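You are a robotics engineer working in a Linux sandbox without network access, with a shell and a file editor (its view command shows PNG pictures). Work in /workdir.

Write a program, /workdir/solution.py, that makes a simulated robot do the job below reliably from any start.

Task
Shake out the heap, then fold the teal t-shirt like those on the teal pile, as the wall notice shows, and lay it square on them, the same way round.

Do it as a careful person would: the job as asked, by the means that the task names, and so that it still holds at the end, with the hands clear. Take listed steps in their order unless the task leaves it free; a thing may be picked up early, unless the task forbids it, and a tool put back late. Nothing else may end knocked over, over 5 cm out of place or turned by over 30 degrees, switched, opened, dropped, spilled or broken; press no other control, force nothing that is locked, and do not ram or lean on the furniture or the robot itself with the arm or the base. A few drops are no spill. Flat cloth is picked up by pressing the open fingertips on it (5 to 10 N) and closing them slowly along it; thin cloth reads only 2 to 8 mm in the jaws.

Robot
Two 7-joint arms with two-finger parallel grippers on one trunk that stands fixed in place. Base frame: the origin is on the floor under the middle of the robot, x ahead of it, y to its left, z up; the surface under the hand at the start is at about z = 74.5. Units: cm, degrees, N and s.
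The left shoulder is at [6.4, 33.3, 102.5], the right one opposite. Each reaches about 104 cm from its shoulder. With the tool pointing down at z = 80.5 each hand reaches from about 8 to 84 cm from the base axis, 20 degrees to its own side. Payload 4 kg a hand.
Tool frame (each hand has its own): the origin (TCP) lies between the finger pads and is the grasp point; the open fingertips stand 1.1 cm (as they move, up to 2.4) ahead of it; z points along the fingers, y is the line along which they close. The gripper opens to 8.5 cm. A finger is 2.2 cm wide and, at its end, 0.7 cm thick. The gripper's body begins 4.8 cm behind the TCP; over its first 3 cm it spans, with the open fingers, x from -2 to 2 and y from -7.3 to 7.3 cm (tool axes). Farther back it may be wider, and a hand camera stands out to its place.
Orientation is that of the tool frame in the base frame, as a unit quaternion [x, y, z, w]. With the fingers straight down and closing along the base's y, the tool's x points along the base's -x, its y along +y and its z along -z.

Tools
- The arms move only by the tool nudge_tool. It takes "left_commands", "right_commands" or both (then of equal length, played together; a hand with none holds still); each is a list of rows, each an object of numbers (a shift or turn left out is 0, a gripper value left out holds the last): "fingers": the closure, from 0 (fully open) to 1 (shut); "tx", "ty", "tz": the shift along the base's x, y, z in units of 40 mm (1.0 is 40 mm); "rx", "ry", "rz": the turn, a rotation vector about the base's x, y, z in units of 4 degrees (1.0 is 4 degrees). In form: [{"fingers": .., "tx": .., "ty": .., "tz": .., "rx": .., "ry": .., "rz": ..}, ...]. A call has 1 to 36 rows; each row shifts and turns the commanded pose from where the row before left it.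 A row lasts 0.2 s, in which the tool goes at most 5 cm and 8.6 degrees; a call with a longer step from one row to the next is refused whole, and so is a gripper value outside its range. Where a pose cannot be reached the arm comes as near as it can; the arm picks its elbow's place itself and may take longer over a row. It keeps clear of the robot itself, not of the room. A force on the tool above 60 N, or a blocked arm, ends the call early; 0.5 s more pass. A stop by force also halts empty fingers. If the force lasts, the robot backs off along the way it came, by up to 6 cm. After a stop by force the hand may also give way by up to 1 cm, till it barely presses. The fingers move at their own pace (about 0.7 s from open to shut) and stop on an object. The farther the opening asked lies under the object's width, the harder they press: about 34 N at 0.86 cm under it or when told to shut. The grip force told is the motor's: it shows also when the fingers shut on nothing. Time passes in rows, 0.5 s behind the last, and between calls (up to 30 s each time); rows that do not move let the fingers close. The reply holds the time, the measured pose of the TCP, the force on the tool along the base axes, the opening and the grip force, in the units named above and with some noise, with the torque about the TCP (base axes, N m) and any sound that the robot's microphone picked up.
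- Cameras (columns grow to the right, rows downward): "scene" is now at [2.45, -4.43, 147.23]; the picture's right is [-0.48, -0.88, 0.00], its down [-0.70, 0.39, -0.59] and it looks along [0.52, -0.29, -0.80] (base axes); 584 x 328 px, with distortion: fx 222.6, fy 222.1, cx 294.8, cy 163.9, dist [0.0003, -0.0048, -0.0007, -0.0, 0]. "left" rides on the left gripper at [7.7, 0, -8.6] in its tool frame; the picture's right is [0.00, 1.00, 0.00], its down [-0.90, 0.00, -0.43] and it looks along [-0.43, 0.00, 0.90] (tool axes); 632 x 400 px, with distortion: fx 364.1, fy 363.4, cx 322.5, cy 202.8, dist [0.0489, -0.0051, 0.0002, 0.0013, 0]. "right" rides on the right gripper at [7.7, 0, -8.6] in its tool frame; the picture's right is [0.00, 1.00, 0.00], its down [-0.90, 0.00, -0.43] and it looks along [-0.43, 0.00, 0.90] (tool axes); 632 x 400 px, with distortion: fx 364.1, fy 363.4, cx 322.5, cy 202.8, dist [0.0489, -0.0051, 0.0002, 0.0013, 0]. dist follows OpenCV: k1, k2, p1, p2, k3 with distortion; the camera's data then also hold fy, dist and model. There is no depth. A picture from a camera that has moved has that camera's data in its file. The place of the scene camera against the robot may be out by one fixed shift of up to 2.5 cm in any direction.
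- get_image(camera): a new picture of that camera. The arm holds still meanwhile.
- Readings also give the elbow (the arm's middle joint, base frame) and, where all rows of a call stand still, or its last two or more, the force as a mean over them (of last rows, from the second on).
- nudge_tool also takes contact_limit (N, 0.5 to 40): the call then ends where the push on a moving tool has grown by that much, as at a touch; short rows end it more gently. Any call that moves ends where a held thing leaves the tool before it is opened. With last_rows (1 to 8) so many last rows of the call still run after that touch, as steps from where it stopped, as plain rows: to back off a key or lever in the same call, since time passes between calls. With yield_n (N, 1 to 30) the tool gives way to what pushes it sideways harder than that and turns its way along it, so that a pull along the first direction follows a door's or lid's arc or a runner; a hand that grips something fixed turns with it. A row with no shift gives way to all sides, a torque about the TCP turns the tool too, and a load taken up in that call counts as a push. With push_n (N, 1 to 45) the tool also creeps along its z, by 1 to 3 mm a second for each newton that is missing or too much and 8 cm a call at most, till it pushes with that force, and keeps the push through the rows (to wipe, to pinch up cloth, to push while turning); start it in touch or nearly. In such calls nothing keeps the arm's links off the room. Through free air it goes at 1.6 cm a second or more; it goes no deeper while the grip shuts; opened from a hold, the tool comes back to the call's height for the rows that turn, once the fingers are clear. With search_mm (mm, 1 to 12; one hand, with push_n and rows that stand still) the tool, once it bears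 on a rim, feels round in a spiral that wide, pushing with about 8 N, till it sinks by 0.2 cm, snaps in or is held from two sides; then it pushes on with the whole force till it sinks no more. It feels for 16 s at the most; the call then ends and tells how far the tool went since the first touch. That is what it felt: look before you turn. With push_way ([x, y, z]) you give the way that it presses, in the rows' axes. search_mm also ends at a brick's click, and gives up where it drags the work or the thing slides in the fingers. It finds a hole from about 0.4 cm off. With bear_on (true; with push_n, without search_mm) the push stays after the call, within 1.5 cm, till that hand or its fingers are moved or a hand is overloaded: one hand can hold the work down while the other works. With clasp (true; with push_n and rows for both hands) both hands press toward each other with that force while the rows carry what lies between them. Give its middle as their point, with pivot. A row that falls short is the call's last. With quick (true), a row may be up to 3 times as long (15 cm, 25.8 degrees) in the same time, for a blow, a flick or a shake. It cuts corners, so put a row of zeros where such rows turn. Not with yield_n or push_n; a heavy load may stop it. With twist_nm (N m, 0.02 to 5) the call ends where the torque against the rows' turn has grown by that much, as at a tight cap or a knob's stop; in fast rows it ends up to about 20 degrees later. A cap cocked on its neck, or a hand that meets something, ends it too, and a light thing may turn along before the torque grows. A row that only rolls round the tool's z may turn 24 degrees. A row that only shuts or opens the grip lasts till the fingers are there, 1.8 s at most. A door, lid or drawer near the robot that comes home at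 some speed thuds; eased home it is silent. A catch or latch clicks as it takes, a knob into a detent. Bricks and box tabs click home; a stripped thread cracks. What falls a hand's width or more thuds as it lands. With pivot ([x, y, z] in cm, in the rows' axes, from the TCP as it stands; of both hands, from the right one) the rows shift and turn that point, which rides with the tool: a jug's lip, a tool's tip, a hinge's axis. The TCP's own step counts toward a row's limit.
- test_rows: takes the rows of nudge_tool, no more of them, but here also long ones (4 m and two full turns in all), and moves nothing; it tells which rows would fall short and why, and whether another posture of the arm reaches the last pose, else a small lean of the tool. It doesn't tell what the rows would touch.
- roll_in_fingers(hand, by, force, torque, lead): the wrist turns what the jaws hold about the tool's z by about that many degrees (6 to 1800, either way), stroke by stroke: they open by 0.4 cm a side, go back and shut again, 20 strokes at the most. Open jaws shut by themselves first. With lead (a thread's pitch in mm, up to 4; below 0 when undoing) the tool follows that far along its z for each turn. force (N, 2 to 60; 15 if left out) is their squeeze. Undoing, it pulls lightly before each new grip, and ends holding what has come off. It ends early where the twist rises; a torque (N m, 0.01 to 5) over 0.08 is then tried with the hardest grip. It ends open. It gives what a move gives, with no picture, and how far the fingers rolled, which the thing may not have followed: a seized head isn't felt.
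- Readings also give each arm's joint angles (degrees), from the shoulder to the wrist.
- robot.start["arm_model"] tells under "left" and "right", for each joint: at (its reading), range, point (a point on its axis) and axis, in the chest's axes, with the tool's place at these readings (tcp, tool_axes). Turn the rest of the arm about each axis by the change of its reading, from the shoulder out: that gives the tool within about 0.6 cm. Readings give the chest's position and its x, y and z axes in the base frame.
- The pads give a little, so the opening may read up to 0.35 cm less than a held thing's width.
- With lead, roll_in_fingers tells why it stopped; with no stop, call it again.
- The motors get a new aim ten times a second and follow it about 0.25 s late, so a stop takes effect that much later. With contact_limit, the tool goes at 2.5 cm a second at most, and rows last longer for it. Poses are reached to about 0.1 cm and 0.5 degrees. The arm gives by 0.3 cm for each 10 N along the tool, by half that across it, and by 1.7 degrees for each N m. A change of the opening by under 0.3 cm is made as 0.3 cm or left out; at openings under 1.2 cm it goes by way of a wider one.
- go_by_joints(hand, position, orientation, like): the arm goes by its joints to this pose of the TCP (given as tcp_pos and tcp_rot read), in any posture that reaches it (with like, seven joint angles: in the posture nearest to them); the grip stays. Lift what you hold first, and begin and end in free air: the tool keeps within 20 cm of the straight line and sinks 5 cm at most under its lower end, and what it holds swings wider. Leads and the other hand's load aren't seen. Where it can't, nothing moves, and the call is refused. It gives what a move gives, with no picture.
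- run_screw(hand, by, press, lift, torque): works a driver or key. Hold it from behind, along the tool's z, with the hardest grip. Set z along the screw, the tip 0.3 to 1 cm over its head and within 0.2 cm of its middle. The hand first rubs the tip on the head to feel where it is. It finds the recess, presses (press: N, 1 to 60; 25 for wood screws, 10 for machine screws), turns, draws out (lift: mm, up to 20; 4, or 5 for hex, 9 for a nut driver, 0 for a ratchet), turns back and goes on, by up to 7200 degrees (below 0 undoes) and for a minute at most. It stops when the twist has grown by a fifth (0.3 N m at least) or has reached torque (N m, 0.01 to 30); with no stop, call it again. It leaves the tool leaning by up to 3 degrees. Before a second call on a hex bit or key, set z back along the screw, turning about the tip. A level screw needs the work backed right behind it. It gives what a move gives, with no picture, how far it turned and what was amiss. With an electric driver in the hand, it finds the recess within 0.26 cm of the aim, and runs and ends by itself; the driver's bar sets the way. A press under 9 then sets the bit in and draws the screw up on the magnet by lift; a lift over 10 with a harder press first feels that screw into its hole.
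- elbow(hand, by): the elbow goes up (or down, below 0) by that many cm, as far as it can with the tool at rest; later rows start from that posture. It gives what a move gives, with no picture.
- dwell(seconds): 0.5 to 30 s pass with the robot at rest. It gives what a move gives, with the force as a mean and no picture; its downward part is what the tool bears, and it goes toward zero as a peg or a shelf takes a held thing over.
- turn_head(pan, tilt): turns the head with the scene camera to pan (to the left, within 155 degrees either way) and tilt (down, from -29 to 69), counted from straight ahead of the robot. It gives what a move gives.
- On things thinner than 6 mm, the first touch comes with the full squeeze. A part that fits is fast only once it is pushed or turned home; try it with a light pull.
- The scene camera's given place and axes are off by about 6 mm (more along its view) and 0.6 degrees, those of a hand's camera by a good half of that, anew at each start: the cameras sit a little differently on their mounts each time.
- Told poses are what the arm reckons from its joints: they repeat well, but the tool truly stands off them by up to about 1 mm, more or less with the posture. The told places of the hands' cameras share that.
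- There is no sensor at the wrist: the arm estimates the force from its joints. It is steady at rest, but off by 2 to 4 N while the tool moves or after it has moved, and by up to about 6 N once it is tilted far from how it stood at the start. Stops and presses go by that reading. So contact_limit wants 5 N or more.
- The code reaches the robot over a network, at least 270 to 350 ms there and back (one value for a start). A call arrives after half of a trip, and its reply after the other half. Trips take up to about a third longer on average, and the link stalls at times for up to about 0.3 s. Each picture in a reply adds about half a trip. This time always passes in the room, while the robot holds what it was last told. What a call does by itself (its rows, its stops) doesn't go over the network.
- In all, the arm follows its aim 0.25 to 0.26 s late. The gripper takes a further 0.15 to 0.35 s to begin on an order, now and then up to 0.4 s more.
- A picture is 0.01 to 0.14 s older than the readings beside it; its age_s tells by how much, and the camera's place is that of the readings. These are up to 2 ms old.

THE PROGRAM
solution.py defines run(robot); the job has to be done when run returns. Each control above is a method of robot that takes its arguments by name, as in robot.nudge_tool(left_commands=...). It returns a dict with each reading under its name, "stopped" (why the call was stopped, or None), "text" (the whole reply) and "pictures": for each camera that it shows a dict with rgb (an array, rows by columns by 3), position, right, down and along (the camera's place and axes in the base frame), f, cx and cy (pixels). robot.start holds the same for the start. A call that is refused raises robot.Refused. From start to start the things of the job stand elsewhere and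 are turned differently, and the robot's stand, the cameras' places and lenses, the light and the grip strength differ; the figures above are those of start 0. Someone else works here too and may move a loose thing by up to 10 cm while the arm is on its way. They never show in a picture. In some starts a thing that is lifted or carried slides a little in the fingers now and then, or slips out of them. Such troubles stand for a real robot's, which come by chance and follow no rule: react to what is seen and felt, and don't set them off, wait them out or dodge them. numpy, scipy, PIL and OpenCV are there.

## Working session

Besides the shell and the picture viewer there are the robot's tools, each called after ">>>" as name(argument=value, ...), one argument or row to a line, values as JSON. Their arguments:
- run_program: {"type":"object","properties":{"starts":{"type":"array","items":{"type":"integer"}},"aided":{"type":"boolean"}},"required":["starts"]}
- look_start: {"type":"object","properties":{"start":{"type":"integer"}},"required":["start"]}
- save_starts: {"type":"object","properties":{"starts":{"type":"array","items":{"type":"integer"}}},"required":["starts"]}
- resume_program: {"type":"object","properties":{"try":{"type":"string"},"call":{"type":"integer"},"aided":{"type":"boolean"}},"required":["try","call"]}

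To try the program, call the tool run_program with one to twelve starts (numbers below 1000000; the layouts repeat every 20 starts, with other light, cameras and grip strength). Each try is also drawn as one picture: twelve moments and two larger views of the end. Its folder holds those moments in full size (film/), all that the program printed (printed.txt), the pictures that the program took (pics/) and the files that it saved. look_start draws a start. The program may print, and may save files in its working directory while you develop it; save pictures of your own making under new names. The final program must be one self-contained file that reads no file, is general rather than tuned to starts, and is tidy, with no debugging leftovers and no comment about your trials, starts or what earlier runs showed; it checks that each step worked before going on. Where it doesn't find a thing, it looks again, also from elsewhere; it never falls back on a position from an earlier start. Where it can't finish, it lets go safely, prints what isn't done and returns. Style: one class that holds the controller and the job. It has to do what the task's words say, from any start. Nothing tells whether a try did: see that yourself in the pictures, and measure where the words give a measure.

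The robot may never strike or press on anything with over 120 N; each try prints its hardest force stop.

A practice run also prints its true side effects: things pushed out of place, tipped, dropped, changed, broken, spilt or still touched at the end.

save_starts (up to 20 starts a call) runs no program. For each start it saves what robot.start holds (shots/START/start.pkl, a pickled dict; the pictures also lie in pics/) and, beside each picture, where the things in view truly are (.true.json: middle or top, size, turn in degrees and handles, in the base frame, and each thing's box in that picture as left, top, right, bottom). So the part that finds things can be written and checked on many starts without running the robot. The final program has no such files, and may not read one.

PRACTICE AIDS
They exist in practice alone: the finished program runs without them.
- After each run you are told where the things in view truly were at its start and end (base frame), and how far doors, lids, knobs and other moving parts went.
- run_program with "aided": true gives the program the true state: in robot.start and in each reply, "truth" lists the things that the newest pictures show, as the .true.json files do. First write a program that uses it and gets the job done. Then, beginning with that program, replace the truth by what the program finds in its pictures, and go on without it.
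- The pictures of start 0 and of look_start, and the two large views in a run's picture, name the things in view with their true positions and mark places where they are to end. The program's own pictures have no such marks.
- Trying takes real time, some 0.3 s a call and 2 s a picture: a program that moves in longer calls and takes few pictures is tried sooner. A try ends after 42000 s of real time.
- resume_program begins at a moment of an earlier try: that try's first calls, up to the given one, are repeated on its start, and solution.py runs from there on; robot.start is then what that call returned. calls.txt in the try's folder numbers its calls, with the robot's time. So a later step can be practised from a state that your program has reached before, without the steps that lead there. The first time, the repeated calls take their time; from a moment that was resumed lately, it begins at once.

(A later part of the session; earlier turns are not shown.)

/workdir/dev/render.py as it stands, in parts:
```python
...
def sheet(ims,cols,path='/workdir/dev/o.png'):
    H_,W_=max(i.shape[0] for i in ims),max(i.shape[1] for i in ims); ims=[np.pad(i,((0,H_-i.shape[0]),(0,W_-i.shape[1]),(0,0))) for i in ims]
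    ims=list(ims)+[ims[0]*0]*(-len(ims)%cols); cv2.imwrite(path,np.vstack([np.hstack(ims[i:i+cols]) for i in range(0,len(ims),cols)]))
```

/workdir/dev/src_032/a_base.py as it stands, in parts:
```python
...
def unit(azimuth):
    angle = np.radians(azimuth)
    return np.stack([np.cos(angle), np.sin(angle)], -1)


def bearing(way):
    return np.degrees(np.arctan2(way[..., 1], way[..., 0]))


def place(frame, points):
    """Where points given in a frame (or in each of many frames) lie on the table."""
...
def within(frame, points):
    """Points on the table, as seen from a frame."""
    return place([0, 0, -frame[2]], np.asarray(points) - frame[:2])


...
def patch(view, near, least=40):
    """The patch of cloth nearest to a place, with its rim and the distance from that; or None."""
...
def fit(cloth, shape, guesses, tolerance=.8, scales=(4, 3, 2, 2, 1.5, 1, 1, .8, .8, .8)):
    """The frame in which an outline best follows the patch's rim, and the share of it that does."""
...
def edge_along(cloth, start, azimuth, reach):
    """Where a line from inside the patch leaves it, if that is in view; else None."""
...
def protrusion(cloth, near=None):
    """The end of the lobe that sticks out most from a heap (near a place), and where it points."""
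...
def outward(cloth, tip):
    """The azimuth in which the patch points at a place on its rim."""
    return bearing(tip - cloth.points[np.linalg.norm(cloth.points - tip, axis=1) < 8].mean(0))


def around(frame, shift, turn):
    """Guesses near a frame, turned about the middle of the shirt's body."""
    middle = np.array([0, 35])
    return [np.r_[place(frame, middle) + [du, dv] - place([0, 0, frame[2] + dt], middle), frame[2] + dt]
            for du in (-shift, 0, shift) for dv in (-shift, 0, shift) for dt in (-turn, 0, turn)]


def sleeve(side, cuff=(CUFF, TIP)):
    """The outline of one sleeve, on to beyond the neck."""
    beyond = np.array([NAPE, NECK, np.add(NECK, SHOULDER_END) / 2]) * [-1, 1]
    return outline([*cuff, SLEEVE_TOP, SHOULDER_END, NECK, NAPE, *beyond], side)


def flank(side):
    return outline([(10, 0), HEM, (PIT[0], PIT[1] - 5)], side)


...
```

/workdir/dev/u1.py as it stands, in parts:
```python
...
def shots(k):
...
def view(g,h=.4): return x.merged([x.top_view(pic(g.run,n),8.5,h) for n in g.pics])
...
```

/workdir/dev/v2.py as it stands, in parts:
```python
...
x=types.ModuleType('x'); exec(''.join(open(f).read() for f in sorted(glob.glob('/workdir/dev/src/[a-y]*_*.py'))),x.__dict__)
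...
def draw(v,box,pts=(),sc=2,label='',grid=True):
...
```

View /workdir/dev/o1.png

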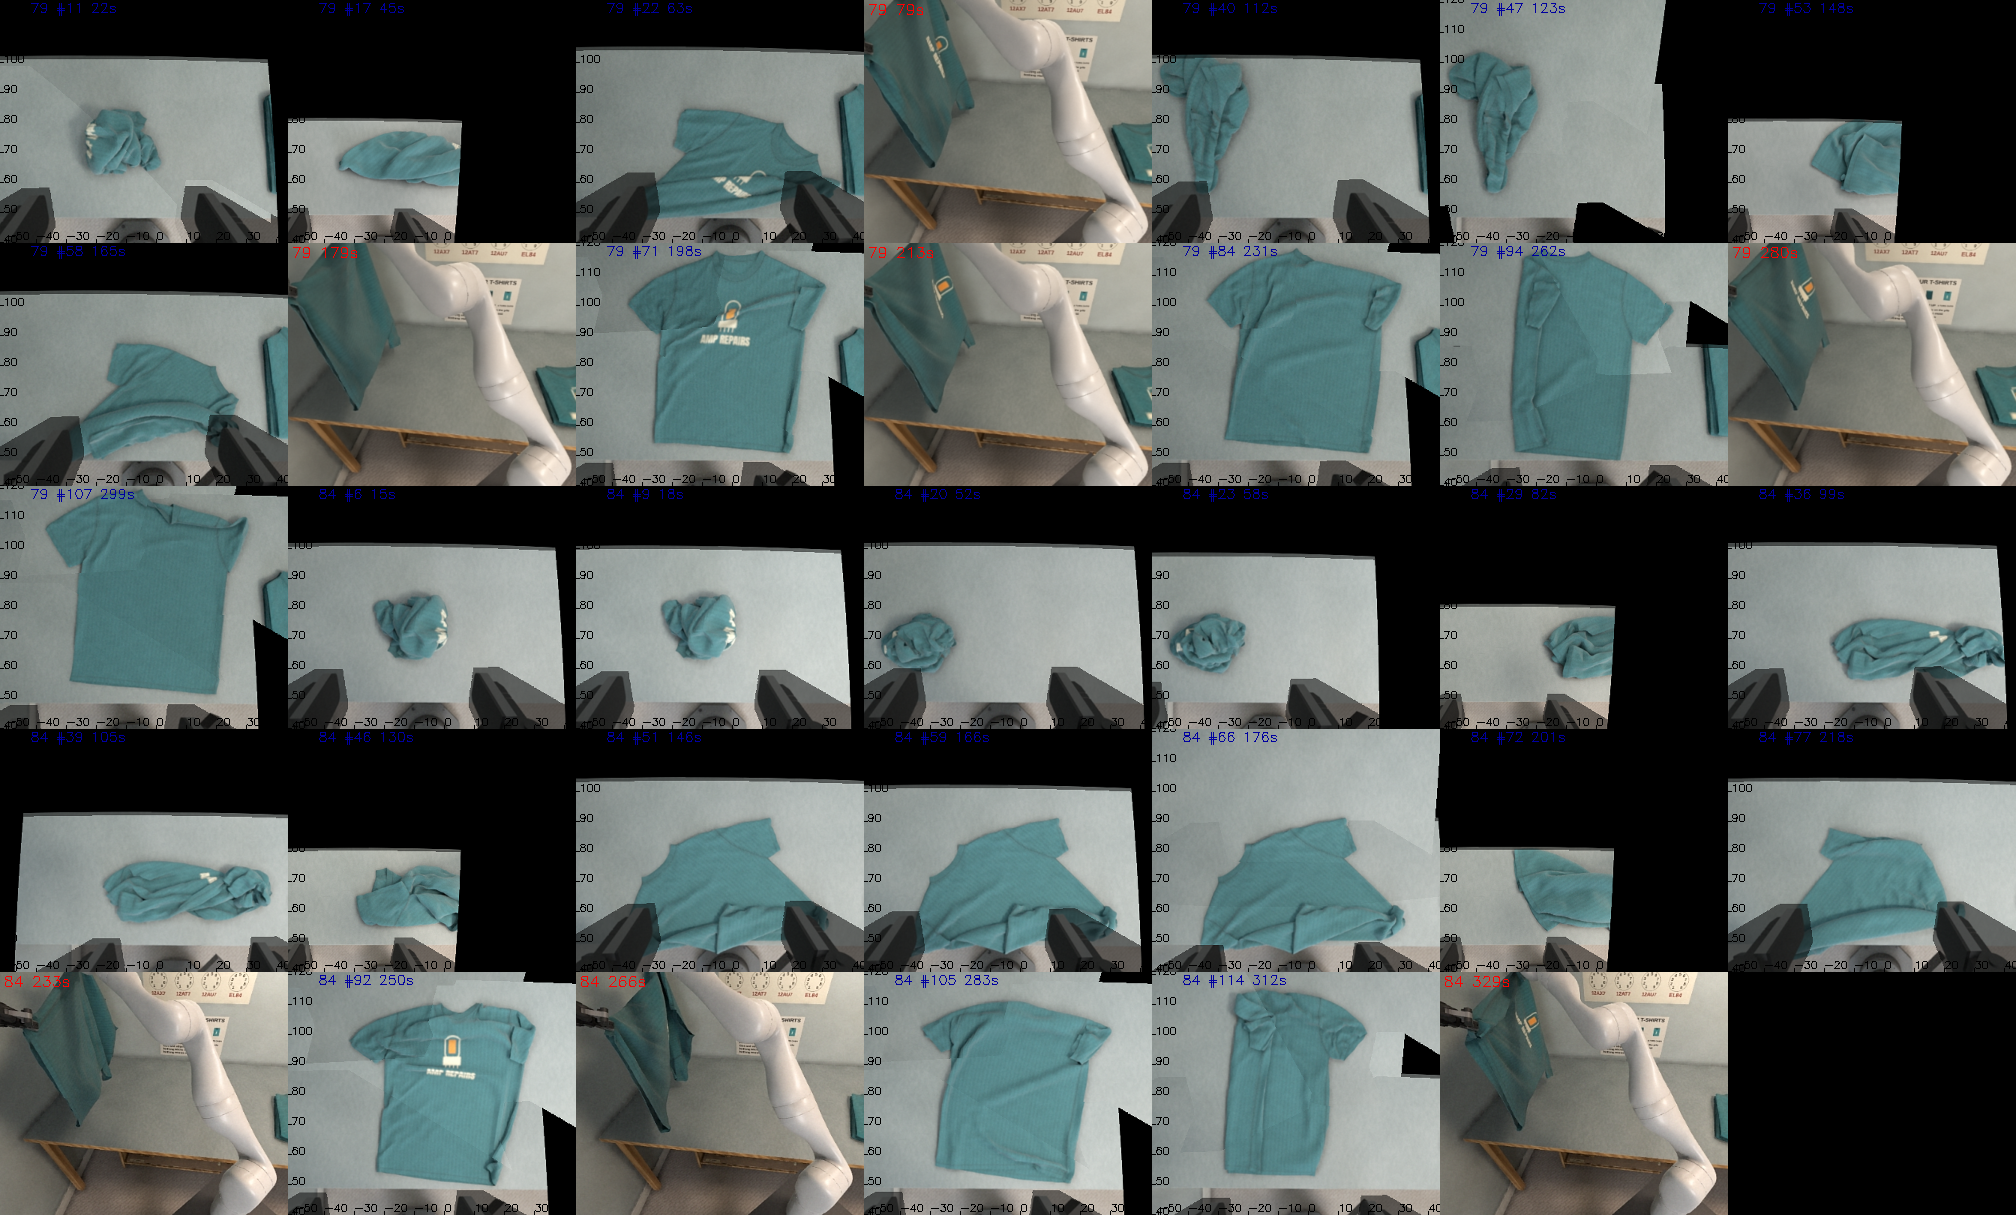

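View /workdir/dev/o2.png

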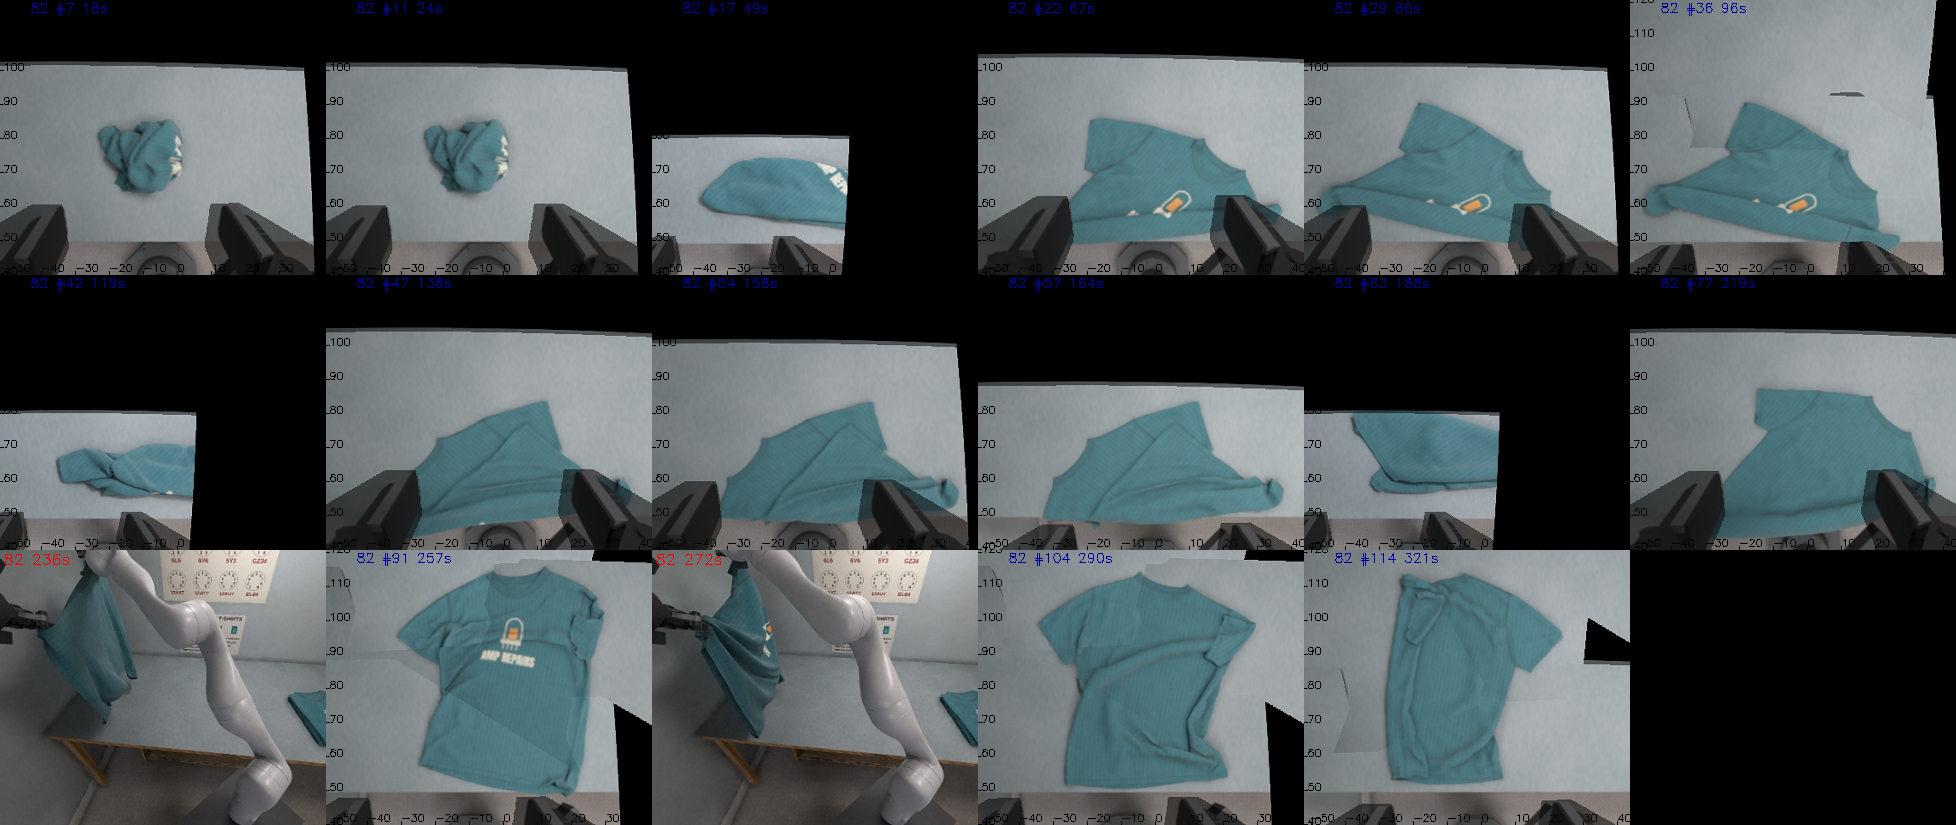

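```bash
cd /workdir/dev; cat > w3.py <<'EOF'
"""tails of the first hang-lay vs the slack at the first find_side"""
import u1
from u1 import *
ims=[]
for run,ks in eval(sys.argv[1]):
  for k in ks:
    u1.RUN=run; G=[g for g in shots(k) if 'scene' not in g.pics[0]]
    i=next(i for i,g in enumerate(G) if 'left' in g.pics[0])
    try:
        heap=x.patch(view(G[i-1],1.),(-10,75)); tip,az=x.protrusion(heap)
        v=view(G[i],1.); cl=x.patch(v,(-25,64)); tail=cl.rim[np.argmin(cl.rim[:,0])]
        c2=x.patch(view(G[i+1]),(0,70)); held=np.array([-34,49]); turn=7-(x.bearing(np.add(x.TIP,x.HEM))+12)
        guess=np.r_[held-x.place([0,0,turn],[2.5-25,0]),turn]; fr,sh=x.fit(c2,x.sleeve(-1),x.around(guess,5,12))
        c3=x.patch(view(G[i+2]),(0,85)); body,bs=x.fit(c3,x.flank(-1),x.around(x.OPENED,5,8)); arm,_=x.fit(c3,x.sleeve(-1),x.around(body,3,8)); _,s=x.fit(c3,x.sleeve(-1,cuff=()),arm,scales=(1,1))
        co=x.edge_along(c3,x.place(body,[-17,2.5]),body[2]+180,11); slack=x.within(arm,co)[1]-2.5 if co is not None else 99
    except Exception as e: print(k,'err',e); continue
    print(run,k,'tip',tip,'az %.0f'%az,'tail',tail,'d %.0f'%np.linalg.norm(tail-(31,64)),'L in frame',x.within(fr,held),'turn %.0f sh %.2f'%(fr[2],sh),'| slack %.1f body %.2f arm %.2f ink %.0f'%(slack,bs,s,c3.printed))
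    ims.append(draw(v,(-44,0,48,82),[tail-3*x.unit(x.outward(cl,tail))],sc=1.5,label=f'{k} {"A" if tip[0]>-10 else "B"} slack {slack:.1f}'))
sheet(ims,7)
EOF
time python3 w3.py "[('029',range(40,52)),('030',range(52,64)),('031',range(64,76)),('032',[67,73,77,78,80,81,83,85])]"
```

```text
029 40 tip [ 0.6 65.6] az -37 tail [-35.2  65.5] d 66 L in frame [-28.2  10.8] turn -37 sh 0.79 | slack 0.1 body 0.97 arm 0.82 ink 0
029 41 tip [-22.8  80.6] az 150 tail [-36.2  62.7] d 67 L in frame [-30.8  12.8] turn -38 sh 0.87 | slack 3.7 body 0.98 arm 0.77 ink 0
029 42 tip [-23.   80.9] az 149 tail [-38.   59.9] d 69 L in frame [-31.5  11.4] turn -39 sh 0.90 | slack 1.6 body 0.98 arm 0.81 ink 0
029 43 tip [ 1.5 66.4] az -31 tail [-33.2  64.3] d 64 L in frame [-29.6  12.5] turn -35 sh 0.75 | slack 1.5 body 0.98 arm 0.91 ink 0
029 44 tip [-23.5  81.5] az 144 tail [-37.   60.7] d 68 L in frame [-30.6  13. ] turn -36 sh 0.91 | slack 1.8 body 0.98 arm 0.83 ink 0
029 45 tip [ 1.1 66.4] az -34 tail [-33.5  63.4] d 65 L in frame [-28.5  10.2] turn -38 sh 0.75 | slack -0.2 body 0.98 arm 0.94 ink 0
029 46 tip [ 0.4 65.4] az -38 tail [-33.5  65.1] d 65 L in frame [-30.9  12.4] turn -34 sh 0.70 | slack 3.5 body 0.98 arm 0.65 ink 0
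029 47 tip [-22.9  80.9] az 146 tail [-36.2  59.9] d 67 L in frame [-31.3  13.5] turn -37 sh 0.90 | slack 2.5 body 0.93 arm 0.78 ink 1
029 48 tip [ 1.8 66.1] az -32 tail [-32.8  68. ] d 64 L in frame [-30.7  11.6] turn -36 sh 0.79 | slack 2.2 body 0.91 arm 0.79 ink 0
029 49 tip [ 1.2 65.7] az -36 tail [-34.5  74.2] d 66 L in frame [-26.3   5.4] turn -45 sh 0.68 | slack 0.5 body 0.94 arm 0.70 ink 0
029 50 tip [-22.4  80.8] az 146 tail [-30.5  62.9] d 62 L in frame [-36.2  30.7] turn -29 sh 0.31 | slack 99.0 body 0.00 arm 0.00 ink 140
029 51 tip [ 0.7 66.7] az -33 tail [-31.8  69. ] d 63 L in frame [-29.2   7.3] turn -39 sh 0.67 | slack 0.2 body 0.96 arm 0.83 ink 0
030 52 tip [ 1.3 66.3] az -32 tail [-33.   76.4] d 65 L in frame [-29.5   7.2] turn -41 sh 0.79 | slack 2.2 body 0.98 arm 0.81 ink 0
030 53 tip [-23.5  80.5] az 152 tail [-36.   60.7] d 67 L in frame [-28.8  13.7] turn -35 sh 0.90 | slack 0.1 body 0.97 arm 0.77 ink 9
030 54 tip [-22.9  81.1] az 147 tail [-32.   56.2] d 63 L in frame [-32.   27.7] turn -25 sh 0.88 | slack 7.2 body 0.86 arm 0.62 ink 2
030 55 tip [ 1.2 65.4] az -37 tail [-35.8  66.8] d 67 L in frame [-29.7   8.4] turn -39 sh 0.73 | slack 4.5 body 0.99 arm 0.85 ink 0
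030 56 tip [-23.4  80.6] az 146 tail [-33.5  59.3] d 65 L in frame [-27.8  15.8] turn -34 sh 0.91 | slack 5.0 body 0.96 arm 0.77 ink 0
030 57 tip [-22.8  81.7] az 141 tail [-36.4  58.6] d 68 L in frame [-29.8  11.1] turn -39 sh 0.87 | slack 3.4 body 0.99 arm 0.80 ink 0
030 58 tip [ 0.6 66.1] az -37 tail [-34.   70.1] d 65 L in frame [-25.9   7.2] turn -44 sh 0.72 | slack -0.2 body 0.96 arm 0.82 ink 0
030 59 tip [ 0.3 66.6] az -35 tail [-24.1  63.6] d 55 L in frame [-19.2  10.6] turn -43 sh 0.75 | slack 2.4 body 0.86 arm 0.88 ink 0
030 60 tip [ 0.6 66.1] az -33 tail [-34.   64.2] d 65 L in frame [-29.1  13. ] turn -36 sh 0.88 | slack 3.4 body 0.98 arm 0.63 ink 0
030 61 tip [-23.4  81.1] az 144 tail [-33.8  59.7] d 65 L in frame [-28.5  19.4] turn -36 sh 0.93 | slack 99.0 body 0.00 arm 0.00 ink 141
030 62 tip [-22.8  81.7] az 143 tail [-35.8  61.3] d 67 L in frame [-27.1  10.9] turn -37 sh 0.91 | slack 0.2 body 0.97 arm 0.95 ink 0
030 63 tip [ 0.8 66.8] az -28 tail [-34.8  65.2] d 66 L in frame [-27.7  10.2] turn -37 sh 0.81 | slack 1.3 body 0.99 arm 0.68 ink 0
031 64 tip [-23.   79.9] az 152 tail [-32.5  60.5] d 64 L in frame [-30.1  11.5] turn -37 sh 0.89 | slack 3.6 body 0.97 arm 0.83 ink 0
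031 65 tip [ 0. 66.] az -36 tail [-33.5  63.9] d 65 L in frame [-25.9  11.3] turn -40 sh 0.80 | slack 0.6 body 0.99 arm 0.70 ink 0
031 66 tip [ 1.  66.1] az -32 tail [-34.8  63.2] d 66 L in frame [-28.7  10.3] turn -37 sh 0.87 | slack 0.0 body 0.97 arm 0.62 ink 0
031 67 tip [-24.  81.] az 150 tail [-33.5  55.1] d 65 L in frame [-28.3  21.8] turn -32 sh 0.89 | slack 99.0 body 0.00 arm 0.00 ink 0
031 68 tip [ 0.3 66.1] az -35 tail [-33.8  67.8] d 65 L in frame [-24.1   6.4] turn -43 sh 0.83 | slack 0.9 body 0.90 arm 0.80 ink 0
031 69 tip [ 0.8 66.8] az -27 tail [-27.2  64.3] d 58 L in frame [-25.7   9.7] turn -39 sh 0.67 | slack -0.6 body 0.98 arm 0.95 ink 0
031 70 tip [-22.7  80.6] az 148 tail [-36.6  61.9] d 68 L in frame [-30.7  10.6] turn -39 sh 0.89 | slack 1.1 body 0.99 arm 0.82 ink 0
031 71 tip [ 0.8 66.1] az -34 tail [-36.5  61.4] d 68 L in frame [-27.9  12.5] turn -37 sh 0.89 | slack 0.8 body 0.93 arm 0.95 ink 0
031 72 tip [ 0.  66.8] az -32 tail [-25.5  66.9] d 57 L in frame [-13.3 -10.8] turn -84 sh 0.22 | slack 99.0 body 0.47 arm 0.00 ink 2
031 73 tip [-23.5  81.9] az 144 tail [-36.8  60.3] d 68 L in frame [-27.5  13.9] turn -39 sh 0.90 | slack 99.0 body 0.00 arm 0.00 ink 143
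031 74 tip [-22.9  80.9] az 146 tail [-35.   59.1] d 66 L in frame [-29.   17.5] turn -33 sh 0.92 | slack 2.2 body 0.93 arm 0.89 ink 0
031 75 tip [ 0.2 66. ] az -35 tail [-32.5  66.8] d 64 L in frame [-25.3   9.7] turn -42 sh 0.74 | slack 1.9 body 0.98 arm 0.62 ink 0
032 67 tip [-23.5  81.7] az 142 tail [-31.8  58.6] d 63 L in frame [-27.6  23. ] turn -30 sh 0.90 | slack 13.9 body 0.69 arm 0.77 ink 0
032 73 tip [-23.7  81.5] az 149 tail [-36.   60.8] d 67 L in frame [-29.4  19.7] turn -32 sh 0.90 | slack 10.8 body 0.88 arm 0.82 ink 0
032 77 tip [-23.4  81.1] az 146 tail [-36.   59.8] d 67 L in frame [-29.6  16.6] turn -34 sh 0.91 | slack 3.1 body 0.95 arm 0.71 ink 0
032 78 tip [ 1.3 64.8] az -39 tail [-36.  66.] d 67 L in frame [-31.3   9.3] turn -36 sh 0.74 | slack 0.4 body 0.99 arm 0.69 ink 0
032 80 tip [ 0.4 66.2] az -35 tail [-33.   65.5] d 64 L in frame [-27.6  12.2] turn -38 sh 0.74 | slack -0.1 body 0.97 arm 0.97 ink 0
032 81 tip [-23.2  80.3] az 150 tail [-34.   59.3] d 65 L in frame [-27.7  13.6] turn -35 sh 0.91 | slack 1.2 body 0.94 arm 0.81 ink 0
032 83 tip [ 1.  67.1] az -32 tail [-31.2  62.6] d 62 L in frame [-25.4  10.4] turn -37 sh 0.89 | slack -0.3 body 0.94 arm 0.93 ink 0
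032 85 tip [ 1.2 65.7] az -30 tail [-34.8  65. ] d 66 L in frame [-29.6  12.9] turn -34 sh 0.75 | slack 1.7 body 0.97 arm 0.90 ink 0
real	0m31.514s
user	0m31.610s
sys	0m1.095s
```

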